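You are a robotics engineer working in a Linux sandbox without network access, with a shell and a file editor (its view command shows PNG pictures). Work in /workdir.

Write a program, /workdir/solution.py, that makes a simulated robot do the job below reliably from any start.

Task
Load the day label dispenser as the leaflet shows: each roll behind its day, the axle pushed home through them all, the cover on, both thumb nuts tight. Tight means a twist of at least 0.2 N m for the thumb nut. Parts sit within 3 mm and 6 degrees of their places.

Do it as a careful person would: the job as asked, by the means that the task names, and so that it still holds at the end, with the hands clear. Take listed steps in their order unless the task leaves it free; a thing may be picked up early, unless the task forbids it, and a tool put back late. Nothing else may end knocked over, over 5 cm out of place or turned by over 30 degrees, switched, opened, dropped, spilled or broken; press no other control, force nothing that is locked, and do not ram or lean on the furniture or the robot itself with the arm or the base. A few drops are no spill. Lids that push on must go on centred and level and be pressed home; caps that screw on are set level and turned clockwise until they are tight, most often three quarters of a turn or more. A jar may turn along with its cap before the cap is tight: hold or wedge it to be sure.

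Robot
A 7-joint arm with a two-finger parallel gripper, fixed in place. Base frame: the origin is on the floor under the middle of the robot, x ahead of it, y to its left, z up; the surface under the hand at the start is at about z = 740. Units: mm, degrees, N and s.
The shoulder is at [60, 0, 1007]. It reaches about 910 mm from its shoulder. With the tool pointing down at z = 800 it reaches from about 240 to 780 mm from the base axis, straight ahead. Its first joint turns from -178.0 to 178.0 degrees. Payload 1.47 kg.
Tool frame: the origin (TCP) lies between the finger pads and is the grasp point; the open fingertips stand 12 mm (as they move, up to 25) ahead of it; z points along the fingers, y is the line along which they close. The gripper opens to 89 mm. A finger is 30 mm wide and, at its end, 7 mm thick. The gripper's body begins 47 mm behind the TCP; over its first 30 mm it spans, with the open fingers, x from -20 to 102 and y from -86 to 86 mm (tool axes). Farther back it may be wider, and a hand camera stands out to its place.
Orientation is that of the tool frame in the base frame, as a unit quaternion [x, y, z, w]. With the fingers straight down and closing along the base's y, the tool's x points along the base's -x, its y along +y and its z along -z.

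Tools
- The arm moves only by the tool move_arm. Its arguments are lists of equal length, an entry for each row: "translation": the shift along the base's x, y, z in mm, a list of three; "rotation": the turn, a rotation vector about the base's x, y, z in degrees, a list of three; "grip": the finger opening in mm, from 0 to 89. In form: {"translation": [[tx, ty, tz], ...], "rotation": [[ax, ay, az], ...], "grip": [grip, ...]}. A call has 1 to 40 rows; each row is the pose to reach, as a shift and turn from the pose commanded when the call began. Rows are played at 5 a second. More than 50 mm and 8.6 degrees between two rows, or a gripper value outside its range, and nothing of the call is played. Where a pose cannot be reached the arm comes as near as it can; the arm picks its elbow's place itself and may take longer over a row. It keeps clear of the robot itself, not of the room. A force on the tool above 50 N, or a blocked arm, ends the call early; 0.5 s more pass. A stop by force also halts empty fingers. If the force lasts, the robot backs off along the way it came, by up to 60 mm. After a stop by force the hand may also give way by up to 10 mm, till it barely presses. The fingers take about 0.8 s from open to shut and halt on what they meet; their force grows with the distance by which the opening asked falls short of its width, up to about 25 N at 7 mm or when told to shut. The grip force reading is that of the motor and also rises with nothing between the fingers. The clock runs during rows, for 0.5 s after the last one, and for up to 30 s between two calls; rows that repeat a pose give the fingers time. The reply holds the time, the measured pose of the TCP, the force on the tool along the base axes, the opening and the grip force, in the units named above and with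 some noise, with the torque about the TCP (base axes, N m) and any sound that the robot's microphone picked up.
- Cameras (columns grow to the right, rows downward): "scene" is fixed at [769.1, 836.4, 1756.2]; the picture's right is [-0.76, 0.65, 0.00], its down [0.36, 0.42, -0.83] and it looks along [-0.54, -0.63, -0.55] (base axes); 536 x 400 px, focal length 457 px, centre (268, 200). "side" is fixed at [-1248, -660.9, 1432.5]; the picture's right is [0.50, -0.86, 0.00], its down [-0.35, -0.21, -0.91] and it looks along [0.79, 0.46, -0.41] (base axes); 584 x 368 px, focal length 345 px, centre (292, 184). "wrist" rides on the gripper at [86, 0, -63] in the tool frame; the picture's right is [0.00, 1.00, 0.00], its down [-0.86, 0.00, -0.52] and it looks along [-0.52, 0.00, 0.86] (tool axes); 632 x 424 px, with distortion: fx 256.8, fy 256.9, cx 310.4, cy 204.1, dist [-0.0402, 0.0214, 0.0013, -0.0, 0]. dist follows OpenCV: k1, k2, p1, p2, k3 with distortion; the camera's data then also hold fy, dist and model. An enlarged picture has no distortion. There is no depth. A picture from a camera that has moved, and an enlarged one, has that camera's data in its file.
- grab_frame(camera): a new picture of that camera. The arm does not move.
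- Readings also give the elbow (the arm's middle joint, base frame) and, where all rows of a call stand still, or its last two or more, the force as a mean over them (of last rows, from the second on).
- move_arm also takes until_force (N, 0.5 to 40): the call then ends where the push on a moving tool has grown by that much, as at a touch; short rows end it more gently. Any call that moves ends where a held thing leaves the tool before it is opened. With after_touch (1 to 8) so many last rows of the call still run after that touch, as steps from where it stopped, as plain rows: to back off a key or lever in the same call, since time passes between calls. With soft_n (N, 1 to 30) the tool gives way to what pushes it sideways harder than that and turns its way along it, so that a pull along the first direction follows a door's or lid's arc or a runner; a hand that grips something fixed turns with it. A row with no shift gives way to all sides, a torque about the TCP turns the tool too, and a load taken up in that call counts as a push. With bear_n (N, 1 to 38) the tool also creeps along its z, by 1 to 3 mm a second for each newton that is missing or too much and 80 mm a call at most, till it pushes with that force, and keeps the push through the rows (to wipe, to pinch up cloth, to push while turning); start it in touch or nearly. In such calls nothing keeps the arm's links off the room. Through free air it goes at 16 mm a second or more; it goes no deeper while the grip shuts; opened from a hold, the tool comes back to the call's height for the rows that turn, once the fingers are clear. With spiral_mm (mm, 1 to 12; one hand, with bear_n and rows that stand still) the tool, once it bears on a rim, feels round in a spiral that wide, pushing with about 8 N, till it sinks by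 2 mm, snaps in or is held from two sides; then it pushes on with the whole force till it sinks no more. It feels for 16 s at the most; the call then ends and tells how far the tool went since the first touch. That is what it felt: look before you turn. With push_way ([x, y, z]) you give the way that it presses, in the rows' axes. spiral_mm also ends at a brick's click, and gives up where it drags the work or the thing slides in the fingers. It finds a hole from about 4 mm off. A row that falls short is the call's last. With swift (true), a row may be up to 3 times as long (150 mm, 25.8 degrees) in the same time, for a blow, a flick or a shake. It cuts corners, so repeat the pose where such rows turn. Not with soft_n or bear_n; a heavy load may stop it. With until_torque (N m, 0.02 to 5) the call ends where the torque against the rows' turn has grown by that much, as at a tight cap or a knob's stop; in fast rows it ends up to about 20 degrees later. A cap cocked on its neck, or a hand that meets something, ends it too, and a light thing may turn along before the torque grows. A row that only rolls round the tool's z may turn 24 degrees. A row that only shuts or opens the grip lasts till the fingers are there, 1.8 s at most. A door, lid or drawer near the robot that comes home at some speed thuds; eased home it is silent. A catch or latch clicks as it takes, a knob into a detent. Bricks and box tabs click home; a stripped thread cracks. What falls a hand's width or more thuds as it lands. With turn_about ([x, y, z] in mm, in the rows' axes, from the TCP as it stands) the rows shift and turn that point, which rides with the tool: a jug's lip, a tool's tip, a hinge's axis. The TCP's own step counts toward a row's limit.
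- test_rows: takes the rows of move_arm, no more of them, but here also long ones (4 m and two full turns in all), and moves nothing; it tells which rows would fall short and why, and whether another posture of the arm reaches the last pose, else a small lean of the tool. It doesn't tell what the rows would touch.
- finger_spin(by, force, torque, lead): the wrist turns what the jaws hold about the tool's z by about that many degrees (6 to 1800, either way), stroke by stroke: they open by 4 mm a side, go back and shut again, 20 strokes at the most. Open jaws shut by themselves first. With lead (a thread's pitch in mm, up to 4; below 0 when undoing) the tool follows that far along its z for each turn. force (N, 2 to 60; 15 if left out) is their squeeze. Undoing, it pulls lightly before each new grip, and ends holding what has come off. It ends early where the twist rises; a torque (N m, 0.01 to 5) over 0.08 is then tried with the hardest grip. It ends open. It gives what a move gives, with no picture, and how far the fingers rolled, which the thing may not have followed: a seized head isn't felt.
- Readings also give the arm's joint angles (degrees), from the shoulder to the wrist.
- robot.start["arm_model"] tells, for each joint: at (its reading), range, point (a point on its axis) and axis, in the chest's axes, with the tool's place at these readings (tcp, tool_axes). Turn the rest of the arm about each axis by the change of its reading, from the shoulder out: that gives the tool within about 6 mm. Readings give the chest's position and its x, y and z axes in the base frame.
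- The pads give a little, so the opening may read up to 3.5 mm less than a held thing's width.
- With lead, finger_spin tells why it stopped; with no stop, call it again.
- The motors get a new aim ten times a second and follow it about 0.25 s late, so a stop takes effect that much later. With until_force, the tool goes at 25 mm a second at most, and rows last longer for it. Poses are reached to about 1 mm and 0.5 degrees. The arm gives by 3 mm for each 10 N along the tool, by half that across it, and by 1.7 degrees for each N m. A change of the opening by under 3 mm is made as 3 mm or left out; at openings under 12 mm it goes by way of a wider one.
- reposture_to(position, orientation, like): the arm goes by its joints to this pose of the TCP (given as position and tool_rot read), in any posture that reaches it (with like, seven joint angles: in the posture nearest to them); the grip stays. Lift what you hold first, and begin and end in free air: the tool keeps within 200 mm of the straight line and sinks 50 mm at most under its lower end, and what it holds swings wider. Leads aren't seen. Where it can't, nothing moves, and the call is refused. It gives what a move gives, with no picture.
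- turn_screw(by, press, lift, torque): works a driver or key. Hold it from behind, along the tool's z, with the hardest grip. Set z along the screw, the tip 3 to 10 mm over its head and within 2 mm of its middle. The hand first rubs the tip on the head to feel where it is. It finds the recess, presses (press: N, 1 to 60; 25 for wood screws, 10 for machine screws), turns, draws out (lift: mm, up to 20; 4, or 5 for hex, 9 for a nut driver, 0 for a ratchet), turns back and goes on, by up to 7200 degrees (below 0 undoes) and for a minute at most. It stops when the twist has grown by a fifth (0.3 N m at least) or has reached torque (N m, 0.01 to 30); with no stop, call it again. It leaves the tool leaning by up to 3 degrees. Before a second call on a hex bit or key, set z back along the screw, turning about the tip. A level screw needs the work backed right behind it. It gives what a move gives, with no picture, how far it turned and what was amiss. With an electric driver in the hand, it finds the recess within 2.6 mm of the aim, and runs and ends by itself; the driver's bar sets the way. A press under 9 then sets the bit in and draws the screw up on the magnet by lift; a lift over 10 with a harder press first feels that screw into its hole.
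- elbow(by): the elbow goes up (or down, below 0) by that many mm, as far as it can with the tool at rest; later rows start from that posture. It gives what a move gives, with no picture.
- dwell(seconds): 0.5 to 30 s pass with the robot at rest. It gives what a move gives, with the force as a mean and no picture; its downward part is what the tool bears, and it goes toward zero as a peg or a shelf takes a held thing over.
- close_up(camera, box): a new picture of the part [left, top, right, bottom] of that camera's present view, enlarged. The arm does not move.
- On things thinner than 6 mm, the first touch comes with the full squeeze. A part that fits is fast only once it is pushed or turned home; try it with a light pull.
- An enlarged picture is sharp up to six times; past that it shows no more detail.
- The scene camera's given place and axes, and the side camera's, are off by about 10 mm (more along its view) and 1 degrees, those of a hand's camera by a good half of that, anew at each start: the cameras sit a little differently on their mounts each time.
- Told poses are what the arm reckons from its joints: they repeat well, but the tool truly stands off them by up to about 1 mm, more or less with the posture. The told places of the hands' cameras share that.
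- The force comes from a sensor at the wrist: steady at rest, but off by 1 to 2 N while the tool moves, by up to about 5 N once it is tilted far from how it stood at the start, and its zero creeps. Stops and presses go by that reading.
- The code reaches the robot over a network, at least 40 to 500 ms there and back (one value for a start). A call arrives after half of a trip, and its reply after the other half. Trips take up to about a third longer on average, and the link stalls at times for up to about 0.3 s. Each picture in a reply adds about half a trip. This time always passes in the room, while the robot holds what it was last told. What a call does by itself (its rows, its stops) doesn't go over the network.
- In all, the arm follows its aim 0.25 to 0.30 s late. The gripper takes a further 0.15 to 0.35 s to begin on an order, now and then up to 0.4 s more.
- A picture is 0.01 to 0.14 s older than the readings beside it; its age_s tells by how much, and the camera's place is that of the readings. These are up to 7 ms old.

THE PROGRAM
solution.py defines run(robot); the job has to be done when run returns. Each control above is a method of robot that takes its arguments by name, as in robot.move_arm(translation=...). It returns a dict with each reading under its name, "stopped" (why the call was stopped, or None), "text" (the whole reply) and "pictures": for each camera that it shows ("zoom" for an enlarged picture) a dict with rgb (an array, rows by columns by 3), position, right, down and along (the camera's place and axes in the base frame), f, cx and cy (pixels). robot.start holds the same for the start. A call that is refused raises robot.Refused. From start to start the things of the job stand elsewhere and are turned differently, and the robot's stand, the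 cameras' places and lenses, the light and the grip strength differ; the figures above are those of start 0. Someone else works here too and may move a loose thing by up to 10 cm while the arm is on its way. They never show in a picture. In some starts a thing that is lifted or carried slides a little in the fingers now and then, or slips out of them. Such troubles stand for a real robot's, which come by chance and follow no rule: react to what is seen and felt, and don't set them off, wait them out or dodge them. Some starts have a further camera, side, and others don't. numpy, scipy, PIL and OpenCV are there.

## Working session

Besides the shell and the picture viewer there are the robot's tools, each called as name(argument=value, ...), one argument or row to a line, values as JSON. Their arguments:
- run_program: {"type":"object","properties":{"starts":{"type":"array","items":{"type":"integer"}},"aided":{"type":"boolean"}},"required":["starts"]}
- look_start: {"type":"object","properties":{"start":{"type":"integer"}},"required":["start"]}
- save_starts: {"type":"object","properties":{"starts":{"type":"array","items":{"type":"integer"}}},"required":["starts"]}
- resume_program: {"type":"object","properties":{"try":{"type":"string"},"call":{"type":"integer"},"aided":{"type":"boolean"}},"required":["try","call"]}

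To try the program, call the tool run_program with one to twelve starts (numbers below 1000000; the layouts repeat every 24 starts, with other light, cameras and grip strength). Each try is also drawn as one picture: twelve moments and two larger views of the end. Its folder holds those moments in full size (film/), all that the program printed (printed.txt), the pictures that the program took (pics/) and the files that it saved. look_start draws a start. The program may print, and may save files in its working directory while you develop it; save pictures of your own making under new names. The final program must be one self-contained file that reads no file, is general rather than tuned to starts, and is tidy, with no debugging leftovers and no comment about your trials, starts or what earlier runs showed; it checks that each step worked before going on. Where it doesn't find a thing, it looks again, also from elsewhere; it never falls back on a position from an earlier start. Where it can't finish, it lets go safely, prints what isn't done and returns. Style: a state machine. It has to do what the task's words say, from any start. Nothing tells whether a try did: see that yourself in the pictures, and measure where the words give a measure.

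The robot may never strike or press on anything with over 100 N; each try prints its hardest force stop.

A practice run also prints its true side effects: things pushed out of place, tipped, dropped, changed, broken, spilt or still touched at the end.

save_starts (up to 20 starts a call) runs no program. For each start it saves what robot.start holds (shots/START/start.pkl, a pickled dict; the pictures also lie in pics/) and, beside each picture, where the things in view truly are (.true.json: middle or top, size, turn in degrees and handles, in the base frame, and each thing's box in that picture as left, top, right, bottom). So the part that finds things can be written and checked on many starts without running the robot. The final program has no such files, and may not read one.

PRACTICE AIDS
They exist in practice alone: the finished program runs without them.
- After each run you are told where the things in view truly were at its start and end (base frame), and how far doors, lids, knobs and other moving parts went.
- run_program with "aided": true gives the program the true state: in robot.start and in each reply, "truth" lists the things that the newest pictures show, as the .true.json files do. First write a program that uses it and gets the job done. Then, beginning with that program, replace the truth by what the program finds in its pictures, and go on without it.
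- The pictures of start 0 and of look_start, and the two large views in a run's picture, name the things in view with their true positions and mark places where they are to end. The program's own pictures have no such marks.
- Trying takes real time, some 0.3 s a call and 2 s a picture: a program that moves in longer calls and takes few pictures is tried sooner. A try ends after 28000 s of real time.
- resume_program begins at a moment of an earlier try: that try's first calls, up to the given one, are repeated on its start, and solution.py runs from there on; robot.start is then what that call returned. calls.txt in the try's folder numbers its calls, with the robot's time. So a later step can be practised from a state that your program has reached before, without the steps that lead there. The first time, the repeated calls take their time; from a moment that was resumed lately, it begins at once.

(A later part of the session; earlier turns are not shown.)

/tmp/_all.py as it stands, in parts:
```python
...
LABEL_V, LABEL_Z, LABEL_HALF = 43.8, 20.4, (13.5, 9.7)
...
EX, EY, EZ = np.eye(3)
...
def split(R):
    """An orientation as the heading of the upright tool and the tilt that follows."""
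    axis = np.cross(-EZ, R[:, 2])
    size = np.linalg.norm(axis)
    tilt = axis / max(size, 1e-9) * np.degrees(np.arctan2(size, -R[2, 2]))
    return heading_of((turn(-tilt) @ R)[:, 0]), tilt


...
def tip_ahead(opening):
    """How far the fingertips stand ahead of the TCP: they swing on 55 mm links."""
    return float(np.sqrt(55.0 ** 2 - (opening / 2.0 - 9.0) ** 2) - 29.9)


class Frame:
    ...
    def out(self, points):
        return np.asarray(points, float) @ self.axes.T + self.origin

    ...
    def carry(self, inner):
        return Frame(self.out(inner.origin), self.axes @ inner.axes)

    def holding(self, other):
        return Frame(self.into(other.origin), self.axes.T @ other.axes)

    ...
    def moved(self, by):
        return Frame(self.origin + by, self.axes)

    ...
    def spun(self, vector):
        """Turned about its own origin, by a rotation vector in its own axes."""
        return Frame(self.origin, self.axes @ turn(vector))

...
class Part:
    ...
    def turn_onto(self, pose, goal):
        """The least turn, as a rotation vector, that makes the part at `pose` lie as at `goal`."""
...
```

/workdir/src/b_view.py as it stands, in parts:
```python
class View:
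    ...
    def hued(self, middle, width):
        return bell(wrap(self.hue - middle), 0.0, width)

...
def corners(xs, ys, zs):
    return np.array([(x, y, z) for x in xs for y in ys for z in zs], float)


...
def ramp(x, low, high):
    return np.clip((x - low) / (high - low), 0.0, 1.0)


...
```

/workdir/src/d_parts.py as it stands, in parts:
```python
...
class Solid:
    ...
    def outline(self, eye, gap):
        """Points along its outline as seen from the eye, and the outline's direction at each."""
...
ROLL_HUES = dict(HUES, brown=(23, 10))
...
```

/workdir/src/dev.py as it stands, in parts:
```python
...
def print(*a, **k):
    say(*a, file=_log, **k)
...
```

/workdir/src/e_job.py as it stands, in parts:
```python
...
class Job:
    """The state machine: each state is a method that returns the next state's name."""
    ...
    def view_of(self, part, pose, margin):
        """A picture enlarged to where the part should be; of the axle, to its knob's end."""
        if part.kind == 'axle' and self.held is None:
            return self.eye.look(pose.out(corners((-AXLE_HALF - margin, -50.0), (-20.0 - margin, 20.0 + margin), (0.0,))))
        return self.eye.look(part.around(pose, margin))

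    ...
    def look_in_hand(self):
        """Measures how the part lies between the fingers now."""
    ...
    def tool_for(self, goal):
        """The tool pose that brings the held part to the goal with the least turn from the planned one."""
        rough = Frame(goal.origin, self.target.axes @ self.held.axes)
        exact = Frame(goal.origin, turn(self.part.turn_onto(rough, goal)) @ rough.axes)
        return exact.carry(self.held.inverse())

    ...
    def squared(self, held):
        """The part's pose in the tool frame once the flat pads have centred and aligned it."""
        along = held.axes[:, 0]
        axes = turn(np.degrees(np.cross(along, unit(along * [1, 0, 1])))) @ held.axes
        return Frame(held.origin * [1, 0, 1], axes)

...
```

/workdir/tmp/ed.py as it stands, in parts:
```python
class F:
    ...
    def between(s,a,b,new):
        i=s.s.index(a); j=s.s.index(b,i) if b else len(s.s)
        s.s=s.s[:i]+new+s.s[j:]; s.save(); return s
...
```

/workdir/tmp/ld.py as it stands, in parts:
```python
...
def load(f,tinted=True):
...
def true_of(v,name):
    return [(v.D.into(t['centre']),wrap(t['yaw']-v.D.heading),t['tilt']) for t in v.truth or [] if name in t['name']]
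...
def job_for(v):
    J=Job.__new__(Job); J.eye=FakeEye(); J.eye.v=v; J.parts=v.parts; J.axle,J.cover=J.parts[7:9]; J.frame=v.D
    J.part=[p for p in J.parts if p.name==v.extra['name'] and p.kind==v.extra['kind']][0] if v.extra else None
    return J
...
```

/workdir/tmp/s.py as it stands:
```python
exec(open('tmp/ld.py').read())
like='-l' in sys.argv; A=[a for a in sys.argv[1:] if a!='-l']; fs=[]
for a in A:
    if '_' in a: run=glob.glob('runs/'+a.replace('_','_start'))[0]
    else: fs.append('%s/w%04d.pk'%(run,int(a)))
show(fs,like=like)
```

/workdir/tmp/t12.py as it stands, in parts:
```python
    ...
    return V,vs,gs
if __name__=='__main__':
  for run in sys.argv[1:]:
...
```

```bash
cd /workdir && sed -n 301,640p src/e_job.py; cat src/m.py src/dev.py
```

```text
                part.pose = next(filter(None, (self.confirm(part, guess) for guess in guesses)), None)
        if wanted.pose is None:
            raise Trouble('the %s was not found' % wanted)
        return 'choose'

    # States: handling.

    def plan(self, part):
        """How to take the part and where to: (tool at the part, tool at the goal, the stand if it needs one)."""
        kind, obstacles = part.kind, self.obstacles(part)

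        def place(pose, *ways):
            return Spot(self.frame, kind, pose, obstacles, list(ways), WIDTH[kind])

        start, up = place(part.pose, LIFT * EZ), WAIT[kind] * EZ
        if kind == 'axle':
            back = (AXLE_AT_BORE - 12.0 - AXLE_BORNE) * EX
            seat = place(axis_frame([AXLE_BORNE, 0.0, BORE_Z], EX), up, back, back + up)
        else:
            seat = place(part.seat, up, up + 10.0 * EZ)
        way = plan_grip(grips(kind), start, seat)
        if way is not None:
            return way + (None,)
        for stand in STANDS[kind]:
            if clearance(stand.out(part.skin), obstacles[len(FIXTURES):]) > 15.0 and not part.lies_at(part.pose, stand, 15.0, 20.0):
                aside = place(stand, LIFT * EZ)
                way = plan_grip(grips(kind, anywhere=True), start, aside)
                if way is not None and plan_grip(grips(kind), aside, seat) is not None:
                    return way + (stand,)
        raise Trouble('the %s cannot be reached where it lies' % part)

    def take(self):
        """Measures the part from close above, grips it and lifts it."""
        part, width = self.part, WIDTH[self.part.kind]
        for _ in range(3):
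            tool, _, _ = self.plan(part)
            hover = tool.backed(75.0)
            self.go(hover if self.reaches(hover) else tool.moved(LIFT * EZ), min(width + 30.0, OPEN))
            self.look_before_taking(part)
            self.source, self.target, self.stand = self.plan(part)
            if (np.linalg.norm(turn_between(tool.axes, self.source.axes)) < 25.0
                    and np.linalg.norm(tool.origin - self.source.origin) < 25.0):
                break
        else:
            raise Trouble('the %s does not stay in place' % part)
        self.close_on(self.source, width)
        self.move(self.aim.moved(LIFT * EZ), step=10.0, until_force=15.0)
        return 'fit_' + part.kind if self.stand is None else 'set_aside'

    def close_on(self, tool, width):
        """Comes down on the part along the fingers and closes them on it."""
        self.move(tool.backed(55.0), step=15.0, rest=2, grip=width + SLACK[self.part.kind])
        if self.touch(tool, 5.0, 4.0) > 2.0:
            raise Trouble('the fingers met something beside the %s' % self.part)
        self.hand.set_grip(0.0)
        if abs(self.hand.width - width + 0.5) > 3.0:
            raise Trouble('the fingers did not close on the %s' % self.part)
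        self.held = self.squared(self.aim.holding(self.part.pose))

    def squared(self, held):
        """The part's pose in the tool frame once the flat pads have centred and aligned it."""
        along = held.axes[:, 0]
        axes = turn(np.degrees(np.cross(along, unit(along * [1, 0, 1])))) @ held.axes
        return Frame(held.origin * [1, 0, 1], axes)

    def let_go(self, rise=LIFT):
        """Opens the fingers just enough and draws them up."""
        self.part.pose, self.held = self.tool.carry(self.held), None
        self.hand.set_grip(self.hand.width + SLACK[self.part.kind])
        self.move(self.aim.moved(rise * EZ), step=10.0, until_force=10.0)

    def lower_onto(self, goal, force, slack, shifts):
        """Brings the held part down on its goal, trying the shifts in turn until it sinks to within `slack`."""
        up = WAIT[self.part.kind] * EZ
        self.go(self.tool_for(goal).moved(up))
        for shift in shifts:
            self.look_in_hand()
            tool = self.tool_for(goal.moved(shift))
            if not (self.reaches(tool, -6.0) and self.reaches(tool.moved(up), -6.0)):
                raise Trouble('the %s has turned too far in the fingers' % self.part)
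            self.move(tool.moved(up), step=5.0, rest=1)
            self.hand.trim()
            if self.touch(tool.moved((slack + 2.0) * EZ), force, 2.5) < 1.0:
                self.to(tool.moved(-3.0 * EZ), step=1.0, until_force=force)
                if self.tool.origin[2] - tool.origin[2] < slack:
                    return
            self.move(tool.moved(up), step=8.0, rest=1)
        raise Trouble('the %s did not go down into its place' % self.part)

    def set_aside(self):
        """Puts the part down where it can be taken again in a better grip."""
        tool = self.tool_for(self.stand)
        self.go(tool.moved(LIFT * EZ))
        self.touch(tool.moved(12.0 * EZ), 3.0, 5.0)
        self.touch(tool.moved(-4.0 * EZ), 3.0, 1.5)
        self.let_go()
        return 'take'

    def check(self):
        """Makes sure that the part sits in its place."""
        part = self.part
        part.done = self.inspected = False
        if not self.seated(part):
            return self.setback('the %s does not sit right' % part, REDO[part.kind])
        part.done = True
        return 'choose'

    def fit_roll(self):
        self.lower_onto(self.part.seat, 3.0, 3.0, [k * EX for k in (0.0, 1.5, -1.5)])
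        self.let_go()
        return 'check'

    def fit_axle(self):
        """Feels for the bore with the axle's tip and slides the axle in until the fingers near the wall."""
        def at(u, v=0.0, z=0.0):
            return self.tool_for(axis_frame([u, v, BORE_Z + z], EX))

        before = AXLE_AT_BORE - 12.0
        self.go(at(before, z=WAIT['axle']))
        self.move(at(before), step=10.0, rest=1)
        self.hand.trim()
        for v, z in [(0, 0), (0, 3), (0, -3), (0, 6), (0, -6), (3, 0), (-3, 0), (0, 9), (0, -9), (0, 12), (0, -12)]:
            self.move(at(before, v, z), step=3.0)
            if self.touch(at(AXLE_AT_BORE + 14.0, v, z), 3.0, 1.5) < 1.0:
                break
            self.move(at(before, v, z), step=4.0)
        else:
            raise Trouble('the axle did not find the bore')
        grip_at = self.held.inverse().origin * [1, 0, 0]
        self.held = self.held.carry(Frame(grip_at, turn(np.degrees(z / (AXLE_HALF - grip_at[0])) * (self.held.axes.T @ (self.aim.axes.T @ EY))))
                                    .carry(Frame(-grip_at, np.eye(3))))
        points, depth = hand_points(WIDTH['axle'] + SLACK['axle']), AXLE_BORNE
        while depth < -45.0 and clearance(at(depth + 1.0).out(points), self.obstacles(self.axle)) > 3.0:
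            depth += 1.0
        self.move(at(AXLE_AT_BORE + 14.0), step=1.0, until_force=10.0)
        if self.touch(at(depth), 6.0, 5.0) > depth - AXLE_BORNE + 1.0:
            raise Trouble('the axle is blocked inside the dispenser')
        self.let_go()
        return 'push_axle'

    def push_axle(self):
        """Takes the axle by its knob, levels it and pushes it into the far bore."""
        axle = self.axle
        bore = np.array([-STUD_U, 0.0, BORE_Z - 0.7])
        dip = (bore[2] - BORE_Z + CORE_R - ROD_R) / (axle.pose.origin[0] + AXLE_HALF - bore[0])
        guess = axis_frame(bore + (axle.pose.origin[0] - bore[0]) * (EX - dip * EZ), EX - dip * EZ)

        def plan(pose):
            ends = [Spot(self.frame, 'axle', p, self.obstacles(axle), [LIFT * EZ], 2 * KNOB_R) for p in (pose, axle.seat)]
            way = plan_grip(knob_grips(), *ends)
            if way is None:
                raise Trouble('the knob of the axle cannot be reached')
            return way

        self.go(plan(guess)[0].backed(70.0), 60.0)
        axle.pose, share = self.measure(axle, guess, self.view_of(axle, guess, 12.0), (10, 2.5, 1, 0.01, 0.5, 2), pivot=bore)
        if share < 0.6:
            raise Trouble('the knob of the axle is not seen at the bore')
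        tool, self.target = plan(axle.pose)
        self.close_on(tool, 2 * KNOB_R)
        home, start = axle.seat.origin[0], axle.pose.origin[0]
        for rise in (0.0, 0.7, -0.7, 1.4, -1.4, 2.1, 2.8):
            along = unit(EX + np.radians(rise) * EZ)

            def at(u):
                return self.tool_for(axis_frame(bore - 0.3 * EZ + (u - bore[0]) * along, along))

            self.move(at(min(start, home - 16.0)), step=1.0, rest=1, until_force=15.0)
            self.touch(at(home - 14.0), 6.0, 3.0)
            start = home
            if self.touch(at(home + 4.0), 6.0, 1.0) < 7.0:
                break
        else:
            raise Trouble('the axle did not enter the far bore')
        self.move(self.aim.moved(-1.5 * EX), step=1.0)
        self.let_go()
        return 'check'

    def fit_cover(self):
        self.lower_onto(self.cover.seat, 4.0, 3.0, [np.zeros(3)] + ring(2.2))
        self.let_go()
        return 'check'

    def fit_nut(self):
        self.lower_onto(self.part.seat.moved((NUT_START_Z - NUT_Z) * EZ), 3.0, 2.5, [np.zeros(3)] + ring(2.0))
        return 'tighten'

    def strokes(self, nut):
        """The lean and the first and last heading for turning a nut clockwise as far as the arm can at a time."""
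        outward = azimuth(self.frame.out(nut.seat.origin)) - self.frame.heading
        points, obstacles = hand_points(WIDTH['nut'] + SLACK['nut'])[::2], self.obstacles(nut)
        for lean in range(0, 61, 5):
            def fits(roll):
                tools = [nut_pinch(outward + roll, lean).moved(nut.seat.origin + z * EZ) for z in (0.0, 20.0)]
                return all(self.reaches(tool, 2.0) for tool in tools) and clearance(tools[0].out(points), obstacles) > 1.0

            if fits(0):
                first, last = (next((roll - step for roll in range(step, 25 * step, step) if not fits(roll)), 24 * step)
                               for step in (5, -5))
                if first - last >= 70:
                    return lean, outward + first, outward + last
        raise Trouble('the %s cannot be turned from here' % nut)

    def tighten(self):
        """Runs the nut down its stud, stroke by stroke, and on until it holds the twist and the pads slip on it."""
        nut, hand, width = self.part, self.hand, WIDTH['nut']
        lean, first, last = self.strokes(nut)
        if self.held is not None:
            self.let_go(20.0)
        turned = 0.0

        def at(heading):
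            z = max(NUT_START_Z - THREAD_PITCH * turned / 360.0, NUT_Z) - NUT_Z
            return nut_pinch(heading, lean).moved(nut.seat.origin + z * EZ)

        def sweep(start, end, pace, rest=0, **options):
            headings = list(np.linspace(start, end, int(np.ceil(abs(end - start) / pace)) + 1)[1:]) + [end] * rest
            poses = [self.frame.carry(at(heading)) for heading in headings]
            return hand.play([(pose.origin, pose.axes) for pose in poses], **options)

        def twist():
            return (hand.moment + np.cross(hand.p - self.frame.out(nut.seat.origin), hand.force) / 1000.0)[2]

        self.go(at(first).moved(20.0 * EZ), width + SLACK['nut'], lowest=0.0)
        if self.touch(at(first), 5.0, 3.0) > 2.0:
            raise Trouble('the fingers met something beside the %s' % nut)
        snug, twists = False, []
        while turned < 3600.0 and (len(twists) < 12 or sum(max(t - TIGHT, 0.0) for t in twists) < 0.5):
            zero = twist()
            hand.set_grip(0.0)
            if abs(hand.width - width + 0.5) > 3.0:
                raise Trouble('the %s is not on its stud' % nut)
            if snug:
                heading, felt = first, []
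                while heading - 10.0 >= max(last, first - 140.0):
                    if not sweep(heading, heading - 10.0, 3.5):
                        raise Trouble('the hand was stopped at the %s' % nut)
                    heading -= 10.0
                    felt.append(twist() - zero)
                print('twists', np.round(felt, 2))
                snug = max(felt) > SNUG
                twists = twists + felt if snug else []
            else:
                snug = not sweep(first, last, 8.0, until_torque=0.15)
                heading = last + (self.tool.heading - last + 30.0) % 360.0 - 30.0 if snug else last
            turned += first - heading
            hand.set_grip(width + SLACK['nut'])
            sweep(heading, first, 8.0, rest=2)
        if sum(t > TIGHT for t in twists) < 3:
            raise Trouble('the %s does not come tight' % nut)
        self.move(self.aim.moved(LIFT * EZ), step=10.0, until_force=10.0)
        return 'check'

    def inspect(self):
        """Looks once more at the rolls before the axle goes in, and at the axle and the nuts in the end."""
        for part in self.parts:
            if part.done and (part.kind in ('axle', 'nut') or not self.axle.done and part.kind == 'roll'):
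                self.part = part
                state = self.check()
                if not part.done:
                    return state
        self.inspected = True
        return 'choose'

    # States: setbacks and the end.

    def setback(self, reason, then):
        """Counts a setback against the part at hand; gives the state to go on with."""
        print('Setback: %s.' % reason)
        self.setbacks[self.part] = self.setbacks.get(self.part, 0) + 1
        self.inspected = False
        return then if self.setbacks[self.part] <= MOST_SETBACKS else 'give_up'

    def draw_up(self):
        """Opens the fingers if they press on something that is not held, and lifts the hand out of the work."""
        if self.held is None and self.hand.squeezing:
            self.hand.set_grip(self.hand.width + 10.0)
        if self.hand.p[2] < TABLE_NOMINAL + 160.0:
            self.hand.shift(LIFT * EZ, step=8.0, until_force=10.0)

    def recover(self):
        """Frees the hand; a part that is still held goes back to where it was taken, any other is looked for anew."""
        part = self.part
        self.hand.feel()
        if self.held is not None:
            pose = self.tool.carry(self.held)
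            if not self.hand.squeezing:
                part.pose, self.held = pose, None
            elif part.kind == 'axle' and in_bore(pose):
                if pose.origin[0] > AXLE_BORNE - 1.0:
                    self.let_go()
                    return 'choose'
                self.move(self.aim.moved((AXLE_AT_BORE - 20.0 - pose.origin[0]) * EX), step=4.0, until_force=15.0)
        self.draw_up()
        if self.held is not None:
            self.target, self.stand = self.source, part.pose
            return 'set_aside'
        if part is None:
            return 'locate'
        part.lose()
        return 'choose'

    def give_up(self):
        """Puts down what the hand still holds and leaves the rest as it is."""
        try:
            if self.recover() == 'set_aside':
                self.set_aside()
        except (Trouble, self.robot.Refused):
            if self.held is not None:
                self.hand.shift(-300.0 * EZ, step=5.0, until_force=3.0)
                self.held = None
            self.draw_up()
        print('Not done: %s.' % ', '.join(str(part) for part in self.parts if not part.done))
        return 'done'

    def finish(self):
        self.go(self.vantage(np.zeros(3), 400.0), OPEN, lowest=200.0)
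        print('The dispenser is loaded.')
        return 'done'
def run(robot):
    J, state = make(robot); robot = J.robot; troubles = 0
    while state != 'done':
        STATE[0] = TAG[0] = state
        robot.verbose = state not in ('locate', 'calibrate', 'survey', 'check', 'inspect')
        if state in ('take', 'push_axle', 'tighten', 'survey'): checkpoint(J, state)
        print('STATE', state, J.part, 't=%.0f' % robot.t)
        try:
            last, state = state, getattr(J, state)()
            if last == 'calibrate' and robot.truth:
                T = truth_frame(robot.truth)
                print('frame', T.into(J.frame.origin), wrap(J.frame.heading - T.heading))
        except (Trouble, robot.Refused) as e:
            troubles += 1
            print('TROUBLE', state, J.part, e); say('T%d' % robot.n, state, str(e)[:70])
            peek(J, '')
            if troubles >= MAXT: break
            state = J.setback(e, 'recover') if state != 'give_up' else 'done'
        except Exception:
            print(traceback.format_exc()); say(traceback.format_exc()[-300:]); break
    say('end', state, 'calls', robot.n, 't', robot.t, [str(p) for p in J.parts if not p.done])
    print('END', state, 'calls', robot.n, 't', robot.t, [str(p) for p in J.parts if not p.done])
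    peek(J, '')
    final(J)
MAXT = 7


# ---- development only ----
import pickle, time, traceback, sys, os, glob, builtins
np.set_printoptions(precision=2, suppress=True, linewidth=160)
_log = open('log.txt', 'w', buffering=1)
say = builtins.print
def print(*a, **k):
    say(*a, file=_log, **k)
class Spy:
    def __init__(s, robot):
        s._r = robot; s.start = robot.start; s.Refused = robot.Refused; s.truth = {}; s.n = 0; s.t = 0; s.last = robot.start; s.verbose = True
        s.take(robot.start)
    def take(s, r):
        nuts = 0
        for t in r.get('truth') or []:
            k = t['name']
            if k == 'thumb nut':
                k = k + str(nuts); nuts += 1
            s.truth[k] = t
        s.fresh = r.get('truth')
        if 't' in r: s.t = r['t']; s.last = r
    def __getattr__(s, k):
        f = getattr(s._r, k)
        def call(**kw):
            r = f(**kw); s.n += 1; s.take(r)
            if k not in ('close_up', 'grab_frame', 'test_rows'):
                extra = {a: b for a, b in r.items() if a not in ('stopped', 'text', 't', 'position', 'tool_rot', 'force', 'moment', 'grip_width', 'grip_force', 'joint angles', 'elbow', "joints allow a turn about the tool's z of", 'chest position', 'chest axes', 'truth', 'pictures', 'mean force')}
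                if s.verbose or extra or r['stopped']:
                    J = JOB[0]
                    p = np.array(r['position']); F = np.array(r.get('mean force', r['force'])); M = np.array(r['moment'])
                    if J and J.frame is not None: p = J.frame.into(p); F = F @ J.frame.axes; M = M @ J.frame.axes
                    o = {a: b for a, b in kw.items() if a not in ('translation', 'rotation', 'grip', 'push_way')}
                    print(f"   [{s.n} t={s.t}] {k if k != 'move_arm' else len(kw['grip'])} {o or ''} p={p.round(1)} F={F.round(1)} M={M} w={r['grip_width']} gf={r['grip_force']}", (r['stopped'] or '').replace('the force on the tool changed by as much as was asked', 'TOUCH').split('; the commanded')[0], {a: b for a, b in extra.items() if not a.startswith('stop')} or '', 'SHORT' if 'out of reach' in r['text'] else '')
            return r
        return call
JOB = [None]; TAG = ['']; EXTRA = [None]
_look = Eye.look
def look(self, points=None):
    v = _look(self, points)
    J = JOB[0]; v.n = self.robot.n; v.truth = self.robot.fresh
    fr = lambda f: None if f is None else (f.origin, f.axes)
    ok, jpg = cv2.imencode('.png', v.rgb[..., ::-1])
    pickle.dump(dict(png=jpg, f=v.f, centre=v.centre, told=fr(v.told), tool=fr(v.tool), opening=v.opening, mount=fr(self.mount), frame=fr(J.frame), truth=self.robot.fresh, tag=TAG[0], inD=True, tint=self.tint, extra=EXTRA[0], parts=flat(J.parts), within=fr(self.within)), open('w%04d.pk' % self.robot.n, 'wb'))
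    return v
Eye.look = look
def truth_frame(th):
    red = np.array(th['red label roll']['centre']); br = np.array(th['brown label roll']['centre'])
    h = round(heading_of(br - red) / 45) * 45
    o = red + 374 * level(h) - 35 * level(h + 90); o[2] = 740
    return flat_frame(o, h)
def tell(J, *names):
    for t in J.robot.fresh or []:
        if any(n in t['name'] for n in names):
            print('   TRUE', t['name'], J.frame.into(t['centre']).round(1), 'yaw', round(wrap(t['yaw'] - J.frame.heading), 1), 'tilt', t['tilt'], t['foot_top_z'], ('pitch %.1f' % axle_pitch(t)) if 'axle' in t['name'] else '', {k: v for k, v in t.items() if k not in ('name', 'centre', 'size', 'yaw', 'tilt', 'foot_top_z')} or '')
def peek(J, *names):
    """fresh truth of everything via the scene camera"""
    J.robot.grab_frame(camera='scene'); tell(J, *names)
def flat(o):
    if isinstance(o, Frame): return ('F', o.origin, o.axes)
    if isinstance(o, dict): return {k: flat(v) for k, v in o.items()}
    if isinstance(o, list): return [flat(v) for v in o]
    if type(o).__name__ == 'Part': return ('P', flat(o.__dict__))
    return o
def unflat(o):
    if isinstance(o, tuple) and len(o) == 3 and isinstance(o[0], str) and o[0] == 'F': return Frame(o[1], o[2])
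    if isinstance(o, tuple) and len(o) == 2 and isinstance(o[0], str) and o[0] == 'P':
        p = Part.__new__(Part); p.__dict__.update(unflat(o[1])); return p
    if isinstance(o, dict): return {k: unflat(v) for k, v in o.items()}
    if isinstance(o, list): return [unflat(v) for v in o]
    return o
def checkpoint(J, state):
    J.hand.note(J.robot.move_arm(translation=[[0, 0, 0]], rotation=[[0, 0, 0]], grip=[J.hand.grip]))
    d = dict(ip=J.parts.index(J.part) if J.part else None, job=flat({k: v for k, v in J.__dict__.items() if k not in ('robot', 'hand', 'eye', 'setbacks')}), eye=flat({k: v for k, v in J.eye.__dict__.items() if k not in ('robot', 'hand')}),
             aim=(J.hand.aim_p, J.hand.aim_R, J.hand.grip), n=J.robot.n, state=state, t=J.robot.t, p=J.hand.p, truth=J.robot.truth)
    pickle.dump(d, open('c%04d.ck' % J.robot.n, 'wb')); print('CHECKPOINT', state, J.robot.n, J.robot.t)
def make(robot):
    """a fresh job, or the one whose checkpoint matches the resumed moment"""
    robot = Spy(robot)
    if robot.start['t'] < 1:
        J = Job(robot); JOB[0] = J; return J, 'locate'
    best = None
    for f in sorted(glob.glob('/workdir/runs/*/c*.ck'), reverse=True):
        d = pickle.load(open(f, 'rb'))
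        e = abs(d['t'] - robot.start['t']) * 0.02 + np.abs(d['p'] - robot.start['position']).max()
        if best is None or e < best[0]: best = (e, f, d)
    e, f, d = best; say('resume from', f, e)
    J = Job.__new__(Job); JOB[0] = J; J.robot = robot; J.hand = Hand(robot); J.hand.aim_p, J.hand.aim_R, J.hand.grip = d['aim']
    J.eye = Eye.__new__(Eye); J.eye.__dict__.update(unflat(d['eye'])); J.eye.robot, J.eye.hand = robot, J.hand
    J.__dict__.update(unflat(d['job'])); J.axle, J.cover = J.parts[7:9]; J.setbacks = {}; J.__dict__.setdefault('inspected', True); [p.__dict__.setdefault('lost_at', None) for p in J.parts]; J.part = J.parts[d['ip']] if d['ip'] is not None else None; robot.n = d['n']; robot.truth = {**d['truth'], **robot.truth}
    return J, d['state']
def axle_pitch(t):
    ext = t['foot_top_z'][1] - t['foot_top_z'][0]; tilt = np.radians(t['tilt'])
    ps = np.radians(np.arange(0, 30, 0.05)); r = np.arccos(np.clip(np.cos(tilt) / np.cos(ps), -1, 1))
    return np.degrees(ps[np.abs(262 * np.sin(ps) + 22 * np.cos(ps) * (np.abs(np.cos(r)) + np.sin(r)) - ext).argmin()])
_measure = Job.measure
def measure(self, part, guess, view, *a, **k):
    f = 'w%04d.pk' % view.n; d = pickle.load(open(f, 'rb')); d['tag'] = '%s %s' % (STATE[0], part)
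    d['extra'] = flat(dict(kind=part.kind, name=part.name, guess=guess, a=list(a), k=k)); pickle.dump(d, open(f, 'wb'))
    pose, share = _measure(self, part, guess, view, *a, **k)
    key = {'roll': part.name + ' label', 'axle': 'axle', 'cover': 'cover', 'nut': 'thumb'}[part.kind]
    T = [t for t in self.robot.fresh or [] if key in t['name']]
    s = ''
    if T:
        t = min(T, key=lambda t: np.linalg.norm(self.frame.into(t['centre']) - pose.origin))
        s = 'err %s true yaw %.1f tilt %s' % ((pose.origin - self.frame.into(t['centre'])).round(1), wrap(t['yaw'] - self.frame.heading), t['tilt'])
    print('  MEASURE w%04d' % self.robot.n, part, 'q %.2f' % share, pose.origin.round(1), 'moved', (pose.origin - guess.origin).round(1), part.turn_onto(guess, pose).round(1), 'h %.1f z %.1f' % (pose.heading, np.degrees(np.arcsin(pose.axes[2, 0]))), s)
    TAG[0] = STATE[0]; EXTRA[0] = None
    return pose, share
Job.measure = measure
STATE = ['']
def final(J):
    T = J.robot.truth
    if not all(p.done for p in J.parts) or 'clear cover' not in T: return
    J.go(J.vantage(np.array([-60.0, 0, 50]), 330.0, (0.2, 0.4, -1)), OPEN); J.eye.look(); T = J.robot.truth
    nuts = sorted((J.frame.into(t['centre']) for t in J.robot.fresh if 'thumb' in t['name']), key=lambda p: p[0])
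    if len(nuts) < 2: print('FINAL nuts unseen'); return
    o = (nuts[0] + nuts[1]) / 2 - NUT_Z * EZ
    e = lambda k, p: J.frame.into(T[k]['centre']) - o - p.seat.origin
    rolls = np.array([e(p.name + ' label roll', p) for p in J.parts[:7]])
    print('FINAL rolls', np.abs(rolls).max(0).round(1), 'axle', e('axle rod', J.axle).round(1), 'cover', e('clear cover', J.cover).round(1))
```

```bash
cd /workdir && cat tmp/ld.py; cat tmp/rep.py; cat lg.sh tl.sh; ls runs | tail -40
```

```text
import sys,pickle,json,glob,time,os
os.chdir('/workdir')
_src=''.join(open(f).read() for f in ['src/a_base.py','src/b_view.py','src/c_room.py']+sorted(glob.glob('src/d_*.py'))+sorted(glob.glob('src/e_*.py')))
open('/tmp/_all.py','w').write(_src)
exec(compile(_src,'/tmp/_all.py','exec'))
np.set_printoptions(precision=2,suppress=True,linewidth=170)
_tints={}
def tint_of(run):
    if run not in _tints:
        _tints[run]=None
        fs=[f for f in sorted(glob.glob(run+'/w*.pk')) if pickle.load(open(f,'rb'))['tag'] in ('survey',)]
        if not fs: fs=[f for f in sorted(glob.glob(run+'/w*.pk')) if pickle.load(open(f,'rb'))['tag'] in ('locate',)][-1:]
        if not fs: fs=[f for f in sorted(glob.glob('runs/009_start1/w*.pk')) if pickle.load(open(f,'rb'))['tag'] in ('locate',)][-1:]
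        _tints[run]=load(fs[0],False).white
    return _tints[run]
def unflat(o):
    if isinstance(o, tuple) and len(o) == 3 and isinstance(o[0], str) and o[0] == 'F': return Frame(o[1], o[2])
    if isinstance(o, tuple) and len(o) == 2 and isinstance(o[0], str) and o[0] == 'P':
        p = Part.__new__(Part); p.__dict__.update(unflat(o[1])); return p
    if isinstance(o, dict): return {k: unflat(v) for k, v in o.items()}
    if isinstance(o, list): return [unflat(v) for v in o]
    return o
def load(f,tinted=True):
    d=pickle.load(open(f,'rb'))
    rgb=cv2.imdecode(d['png'],1)[...,::-1].copy()
    o,A=d['told']
    D=Frame(*d['frame']) if d['frame'] else None
    within=WORLD if (D is None or d.get('inD') or d['tag'] in ('locate','calib')) else D
    tint=d['tint'] if 'tint' in d else tint_of(os.path.dirname(f)) if tinted else None
    v=View(dict(rgb=rgb,f=d['f'],cx=d['centre'][0]+.5,cy=d['centre'][1]+.5,position=o,right=A[:,0],down=A[:,1],along=A[:,2]),Frame(*d['tool']),d['opening'],Frame(*d['mount']),within,tint)
    v.tag=d['tag']; v.truth=d['truth']; v.D=D; v.file=f; v.mount=Frame(*d['mount']); v.extra=unflat(d.get('extra')); v.parts=unflat(d.get('parts'))
    return v
def true_of(v,name):
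    return [(v.D.into(t['centre']),wrap(t['yaw']-v.D.heading),t['tilt']) for t in v.truth or [] if name in t['name']]
def views(run,tag=None):
    out=[]
    for f in sorted(glob.glob(run+'/w*.pk')):
        if tag is None or pickle.load(open(f,'rb'))['tag'].startswith(tag): out.append(load(f))
    return out
def mont(ims,cols=3,out='tmp/a.png',w=632,h=424,names=None):
    L=[]
    for i,im in enumerate(ims):
        if hasattr(im,'rgb'): nm=im.file[5:].replace('.pk','')+' '+im.tag; im=im.rgb
        else: nm=names[i] if names else ''
        if im.dtype!=np.uint8: im=(np.clip(np.nan_to_num(im.astype(float)),0,1)*255).astype(np.uint8)
        if im.ndim==2: im=np.dstack([im]*3)
        im=np.ascontiguousarray(im[...,::-1]); c=np.zeros((h,w,3),np.uint8); s=min(w/im.shape[1],h/im.shape[0])
        if abs(s-1)>0.01: im=cv2.resize(im,None,fx=s,fy=s,interpolation=cv2.INTER_AREA if s<1 else cv2.INTER_CUBIC)
        im=im[:h,:w]; c[:im.shape[0],:im.shape[1]]=im
        cv2.putText(c,nm,(3,12),0,0.42,(255,0,255),1); L.append(c)
    while len(L)%cols: L.append(np.zeros((h,w,3),np.uint8))
    cv2.imwrite(out,np.vstack([np.hstack(L[i:i+cols]) for i in range(0,len(L),cols)]))
def draw(v,part,pose,reach=1.0,obst=(),like=False):
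    L=part.likeness(v)
    im=v.rgb.copy() if not like else np.dstack([(np.clip(L/max(1,np.percentile(L,99)),0,1)*255).astype(np.uint8)]*3).copy()
    try: o=Outline(v,L,part,pose,max(reach,2/v.scale_at(pose.origin)),obst)
    except Trouble: return im
    for p,f in zip(o.pixels,o.fall):
        cv2.circle(im,tuple(np.round(p*8).astype(int)),9,(0,255,0) if f>0.08 else (255,0,0),-1,shift=3)
    return im
class FakeEye:
    def look(s,points=None): return s.v
def job_for(v):
    J=Job.__new__(Job); J.eye=FakeEye(); J.eye.v=v; J.parts=v.parts; J.axle,J.cover=J.parts[7:9]; J.frame=v.D
    J.part=[p for p in J.parts if p.name==v.extra['name'] and p.kind==v.extra['kind']][0] if v.extra else None
    return J
def refit(v):
    J=job_for(v); e=v.extra
    pose,q=J.measure(J.part,e['guess'],v,*e['a'],**e['k'])
    return J,pose,q
def show(files,cols=3,like=False):
    ims=[];names=[]
    for f in files:
        v=load(f); names.append(f[5:-3]+' '+v.tag)
        if v.extra:
            J,pose,q=refit(v); ims.append(draw(v,J.part,pose,1.0,J.obstacles(J.part),like)); names[-1]+=' q%.2f'%q
        else: ims.append(v.rgb)
    mont(ims,cols=min(cols,len(ims)),names=names)

def part_in(v,kind,name=None):
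    return [p for p in v.parts if p.kind==kind and (name is None or p.name==name)][0]
def job0(v):
    J=Job.__new__(Job); J.parts=v.parts; J.axle,J.cover=J.parts[7:9]; J.frame=v.D; return J
import sys,re,glob
for pat in sys.argv[1:]:
  for d in sorted(glob.glob('/workdir/runs/%s_*'%pat), key=lambda s:int(s.split('start')[1])):
    L=open(d+'/log.txt').read().split('\n'); st=''; setyaw={}; endyaw={}; low=[]; tries={}
    for l in L:
        if l.startswith('STATE'): st=l.split()[1]
        m=re.match(r'  MEASURE (w\d+) (.*?) q ([\d.]+) .*?(?:true yaw (\S+))?(?: tilt \d+)?$',l)
        if m and st.startswith('fit'): tries.setdefault(m.group(2),set()).add(m.group(1))
        if m:
            n,part,q,y=m.groups()
            if 'nut' in part and y:
                if st=='fit_nut': setyaw[part]=float(y)
                if st in('check','inspect'): endyaw[part]=float(y)
            if st in('take','check','inspect','push_axle') and float(q)<0.8: low.append('%s:%s:%s:%s'%(n,st,part.split()[0],q))
    dl={p:round((setyaw[p]-endyaw[p]+90)%360-90) for p in endyaw if p in setyaw}
    end=[l for l in L if l.startswith('END')]
    print(d.split('/')[-1], end[0][4:40] if end else 'NO END', 'nuts', list(dl.values()), 'low', low[:6], 'tries', {k.split()[0]:len(v) for k,v in tries.items() if len(v)>1}, *[l[6:] for l in L if l.startswith('FINAL')])
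#!/bin/bash
# lg.sh 022_1 [pattern]
r=$(ls -d runs/${1/_/_start}); grep -E "${2:-MEASURE|TROUBLE|twists|frame}" $r/log.txt | cut -c1-${3:-190}
#!/bin/bash
# tl.sh 029_1 [from-pattern] [n]
r=$(ls -d runs/${1/_/_start}); grep -v "TRUE\|CHECKPOINT" $r/log.txt | sed -n "/${2:-.}/,\$p" | sed "s/{'until_force': \([0-9.]*\)}/uf\1/; s/  */ /g; s/stopped in row/row/" | cut -c1-${4:-170} | head -${3:-60}
010_start1
011_start1
012_start1
013_start1
014_start1
015_start1
016_start1
017_start1
018_start1
019_start1
020_start1
021_start1
022_start1
023_start1
025_start26
025_start27
025_start28
025_start29
025_start32
025_start37
025_start38
025_start44
026_start1
027_start1
028_start1
029_start1
030_start1
031_start1
032_start1
033_start0
033_start19
033_start2
033_start6
034_start2
035_start13
035_start14
035_start19
035_start20
035_start4
035_start8
```

```bash
cd /workdir && cat > tmp/slides.py <<'E'
import sys,re,glob
import numpy as np
for pat in sys.argv[1:]:
  for d in sorted(glob.glob('/workdir/runs/%s_*'%pat)):
    st='';out=[]
    try: L=open(d+'/log.txt').read().split('\n')
    except: continue
    prev=None
    for l in L:
        if l.startswith('STATE'): st=l.split()[1]
        if 'TROUBLE' in l: out.append(l[:150])
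        m=re.match(r'  MEASURE (w\d+) (.*?) q ([\d.]+) \[(.*?)\] moved \[(.*?)\] \[(.*?)\] h (\S+) z (\S+) (?:err \[(.*?)\])?',l)
        if m and st.startswith('fit'):
            n,part,q,p,mv,rot,h,z,e=m.groups()
            if n==prev: continue
            prev=n
            if e:
                true=np.array(mv.split(),float)-np.array(e.split(),float)
                if np.abs(true).max()>2.5 or float(q)<0.7: out.append('%s %s q%s trueslide %s'%(n,part,q,true.round(1)))
            elif float(q)<0.7: out.append('%s %s q%s no truth'%(n,part,q))
    if out: print(d.split('/')[-1]); print('   '+'\n   '.join(out))
E
python3 tmp/slides.py 033 034 035
```

```text
033_start0
   w0206 cover q0.95 trueslide [0.3 0.  2.6]
   TROUBLE take MON nut the fingers did not close on the MON nut
033_start19
   TROUBLE take blue roll the blue roll cannot be reached where it lies
   TROUBLE take blue roll the blue roll cannot be reached where it lies
   TROUBLE take blue roll the blue roll cannot be reached where it lies
   TROUBLE take blue roll the blue roll cannot be reached where it lies
   TROUBLE take blue roll the blue roll cannot be reached where it lies
   TROUBLE take blue roll the blue roll cannot be reached where it lies
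   TROUBLE take blue roll the blue roll cannot be reached where it lies
033_start2
   w0230 cover q0.65 trueslide [-0.4  1.1 -1.5]
033_start6
   TROUBLE fit_roll red roll the red roll did not go down into its place
   TROUBLE fit_roll red roll the red roll did not go down into its place
   TROUBLE fit_roll red roll the red roll did not go down into its place
   TROUBLE fit_roll red roll the red roll did not go down into its place
   TROUBLE fit_cover cover the cover is not seen in the fingers
035_start13
   TROUBLE take MON nut the fingers did not close on the MON nut
035_start14
   w0044 blue roll q0.39 trueslide [4.1 0.5 1.5]
   TROUBLE fit_roll blue roll the blue roll is not seen in the fingers
   TROUBLE take blue roll the hand was stopped: stopped in row 4: the held thing left the tool; the commanded pose is now the measured one
   w0076 blue roll q0.60 trueslide [4.3 0.7 1.4]
   TROUBLE fit_roll blue roll the blue roll is not seen in the fingers
   w0094 blue roll q0.30 trueslide [ 4.6 -0.2  1.7]
   TROUBLE fit_roll blue roll the blue roll is not seen in the fingers
   w0112 blue roll q0.57 trueslide [3.9 0.8 2. ]
   TROUBLE fit_roll blue roll the blue roll is not seen in the fingers
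   w0130 blue roll q0.38 trueslide [4.5 0.5 2.1]
   TROUBLE fit_roll blue roll the blue roll is not seen in the fingers
   w0148 blue roll q0.34 trueslide [5.  0.5 3.9]
   TROUBLE fit_roll blue roll the blue roll is not seen in the fingers
035_start19
   TROUBLE fit_nut SUN nut the arm was stopped on its way: stopped in row 7: the held thing left the tool; the commanded pose is now the measured one
035_start20
   TROUBLE take SUN nut the fingers did not close on the SUN nut
035_start4
   w0094 brown roll q0.35 trueslide [  1.2   0.  -12.6]
   TROUBLE fit_roll brown roll the brown roll is not seen in the fingers
   TROUBLE take axle the axle cannot be reached where it lies
   TROUBLE take SUN nut the fingers did not close on the SUN nut
035_start8
   w0233 cover q0.68 trueslide [-1.1  0.4 -0.7]
```

```bash
cd /workdir && cat tmp/ed.py && cat > tmp/e1.py <<'E'
exec(open('/workdir/tmp/ed.py').read())
F('d_parts.py').between('''        if self.name == 'black':
            red, green''','''

ROLL_HUES''','''        if self.name == 'black':
            red, green, blue = cv2.split(view.colour)
            tinge = np.maximum(np.abs(green - red), np.abs(blue - green) - 0.03) / (view.val + 0.08)
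            image = (ramp(view.val, 0.75, 0.4) + ramp(view.val, 0.35, 0.1)) / 2.0 * ramp(tinge, 0.2, 0.06)
        else:
            image = view.hued(*ROLL_HUES[self.name]) * ramp(view.sat, *((0.3, 0.55) if self.name == 'blue' else (0.1, 0.35)))
        own_label = corners((-14.5, 14.5), (LABEL_V - 10.7, LABEL_V + 10.7), (LABEL_Z,)) + self.seat.origin * EX
        return np.where(view.outline(own_label), np.nan, image)
''')
E
python3 tmp/e1.py; sed -n '/def likeness/,/^ROLL_HUES/p' src/d_parts.py
```

```text
class F:
    def __init__(s,p): s.p='/workdir/src/'+p; s.s=open(s.p).read()
    def sub(s,a,b,cnt=1):
        assert s.s.count(a)>=1, a
        s.s=s.s.replace(a,b,cnt); s.save(); return s
    def between(s,a,b,new):
        i=s.s.index(a); j=s.s.index(b,i) if b else len(s.s)
        s.s=s.s[:i]+new+s.s[j:]; s.save(); return s
    def save(s): open(s.p,'w').write(s.s)
    def likeness(self, view):
        """How much each pixel looks like this part; it falls by about one across its outline."""
        if self.kind == 'cover':
            gleam = ramp(view.rgb.min(2).astype(np.float32), 232.0, 248.0) * ramp(view.val, 1.04, 1.12)
            return np.maximum(view.hued(213, 25) * ramp(view.sat, 0.03, 0.17) * ramp(view.val, 0.4, 0.6), gleam)
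        if self.kind in ('nut', 'axle'):
            return -0.6 * np.log(view.val + 0.1)
        if self.name == 'black':
            red, green, blue = cv2.split(view.colour)
            tinge = np.maximum(np.abs(green - red), np.abs(blue - green) - 0.03) / (view.val + 0.08)
            image = (ramp(view.val, 0.75, 0.4) + ramp(view.val, 0.35, 0.1)) / 2.0 * ramp(tinge, 0.2, 0.06)
        else:
            image = view.hued(*ROLL_HUES[self.name]) * ramp(view.sat, *((0.3, 0.55) if self.name == 'blue' else (0.1, 0.35)))
        own_label = corners((-14.5, 14.5), (LABEL_V - 10.7, LABEL_V + 10.7), (LABEL_Z,)) + self.seat.origin * EX
        return np.where(view.outline(own_label), np.nan, image)


ROLL_HUES = dict(HUES, brown=(23, 10))
```

```bash
cd /workdir && cat > tmp/e1.py <<'E'
exec(open('/workdir/tmp/ed.py').read())
F('e_job.py').between('''    def look_in_hand(self):''','''    def tool_for(''','''    def look_in_hand(self):
        """Measures how the part lies between the fingers now: as it was taken, sunk, or slid and tipped."""
        part, tool = self.part, self.tool
        taken, pivot = tool.carry(self.held), tool.out(EZ * (tip_ahead(self.hand.width) - 6.0))
        plumb = tool.spun(np.degrees(np.arctan2(*-tool.axes[2, ::2])) * EY).axes
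        view = self.view_of(part, taken.moved(-4.0 * EZ), 15.0)
        best = (0.5, taken)
        for doubt, sunk, spread in ((0.0, 0.0, (3, 1.5, 3, 0.3, 1, 0.3)), (0.1, 9.0, (3, 1.5, 9, 0.3, 1, 0.3)),
                                    (0.16, 0.0, (12, 1.5, 12, 0.3, 4 if part.kind == 'roll' else 20, 0.3))):
            if best[0] < 1.0 - doubt:
                pose, share = self.measure(part, taken.moved(sunk * plumb[:, 2]), view, spread, plumb, pivot, 2)
                best = max(best, (share - doubt, pose), key=lambda fit: fit[0])
        self.held = self.squared(tool.holding(best[1]))

''')
E
python3 tmp/e1.py; cat > tmp/t15.py <<'E'
exec(open('/workdir/tmp/ld.py').read())
# replay in-hand looks
def replay(f,verbose=True):
    v=load(f); e=v.extra
    if not e: return
    J=job_for(v); part=J.part
    class H: pass
    J.hand=H(); J.hand.width=v.opening
    J.hand.frame=v.D.carry(v.tool)
    J.held=v.tool.holding(e['guess']); J.view_of=lambda *a: v
    log=[]
    def measure(*a,**k):
        r=Job.measure(J,*a,**k); log.append(r[1]); return r
    J.measure=measure
    J.look_in_hand()
    pose=v.tool.carry(J.held)
    key={'roll':part.name+' label','axle':'axle','cover':'cover','nut':'thumb'}[part.kind]
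    T=true_of(v,key)
    err=min((pose.origin-t[0] for t in T),key=np.linalg.norm) if T else None
    e0=min((e['guess'].origin-t[0] for t in T),key=np.linalg.norm) if T else None
    return part,np.array(log),err,e0,part.turn_onto(e['guess'],pose)
if __name__=='__main__':
  for pat in sys.argv[1:]:
    for run in sorted(glob.glob('runs/%s*'%pat)):
        for f in sorted(glob.glob(run+'/w*.pk')):
            if not pickle.load(open(f,'rb'))['tag'].startswith('fit'): continue
            r=replay(f)
            if r and (r[1].max()<0.85 or r[2] is None or np.abs(r[2]).max()>1.8 or np.abs(r[3]).max()>2.5):
                print(f[5:-3],r[0],'q',r[1],'err',None if r[2] is None else r[2].round(1),'was',None if r[3] is None else r[3].round(1),'turn',r[4].round(1))
E
time python3 tmp/t15.py 035
```

```text
035_start14/w0044 blue roll q [0.4  0.4  0.86] err [-2.3 -0.5  1.2] was [-4.1 -0.5 -1.6] turn [-0.   2.6 -0. ]
035_start14/w0076 blue roll q [0.62 0.51 0.61] err [-4.4 -0.7 -1.2] was [-4.3 -0.7 -1.3] turn [-0.  0. -0.]
035_start14/w0094 blue roll q [0.32 0.27 0.36] err [-4.6  0.1 -1.7] was [-4.6  0.1 -1.7] turn [0. 0. 0.]
035_start14/w0112 blue roll q [0.53 0.48 0.51] err [-4.1 -0.8 -1.7] was [-3.9 -0.8 -2. ] turn [ 0.  0. -0.]
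035_start14/w0130 blue roll q [0.39 0.36 0.41] err [-4.5 -0.5 -2.1] was [-4.5 -0.5 -2.1] turn [0. 0. 0.]
035_start14/w0148 blue roll q [0.36 0.38 0.37] err [-5.  -0.6 -3.8] was [-5.  -0.6 -3.8] turn [ 0. -0.  0.]
035_start19/w0093 brown roll q [0.79 0.79 0.79] err [0.5 0.4 0.4] was [0.8 0.4 0.4] turn [-0. -0.  0.]
035_start19/w0141 black roll q [0.78 0.82 0.78] err [ 0.2  0.6 -0.4] was [ 0.3  0.6 -0.7] turn [-0. -0.  0.]
035_start19/w0201 cover q [0.84 0.86] err [0.5 1.2 1.8] was [0.7 1.2 2. ] turn [-0.  -0.2  0. ]
035_start20/w0216 MON nut q [0.79 0.82 0.8 ] err [ 0.2  0.9 -0.5] was [ 0.7  0.9 -0.5] turn [-0.  0.  0.]
035_start4/w0094 brown roll q [0.35 0.77 0.5 ] err [-1.8 -0.  -0.2] was [-1.2 -0.  12.6] turn [ 0.   0.1 -0. ]
035_start4/w0111 brown roll q [0.72 0.62 0.75] err [-0.8 -0.3  0.5] was [-0.1 -0.3 -0. ] turn [ 0.  0. -0.]
035_start8/w0094 brown roll q [0.8 0.8 0.8] err [ 0.2 -0.3  0.2] was [ 0.1 -0.3 -0.2] turn [-0. -0. -0.]
035_start8/w0233 cover q [0.7  0.67 0.67] err [ 0.5 -0.4  1.4] was [ 1.1 -0.4  0.6] turn [ 0.  0. -0.]
real	0m8.205s
user	0m15.191s
sys	0m0.205s
```

```bash
cd /workdir && python3 tmp/s.py 035_14 44 76 94 035_4 94 111 035_8 233
```

```text
(no output)
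```

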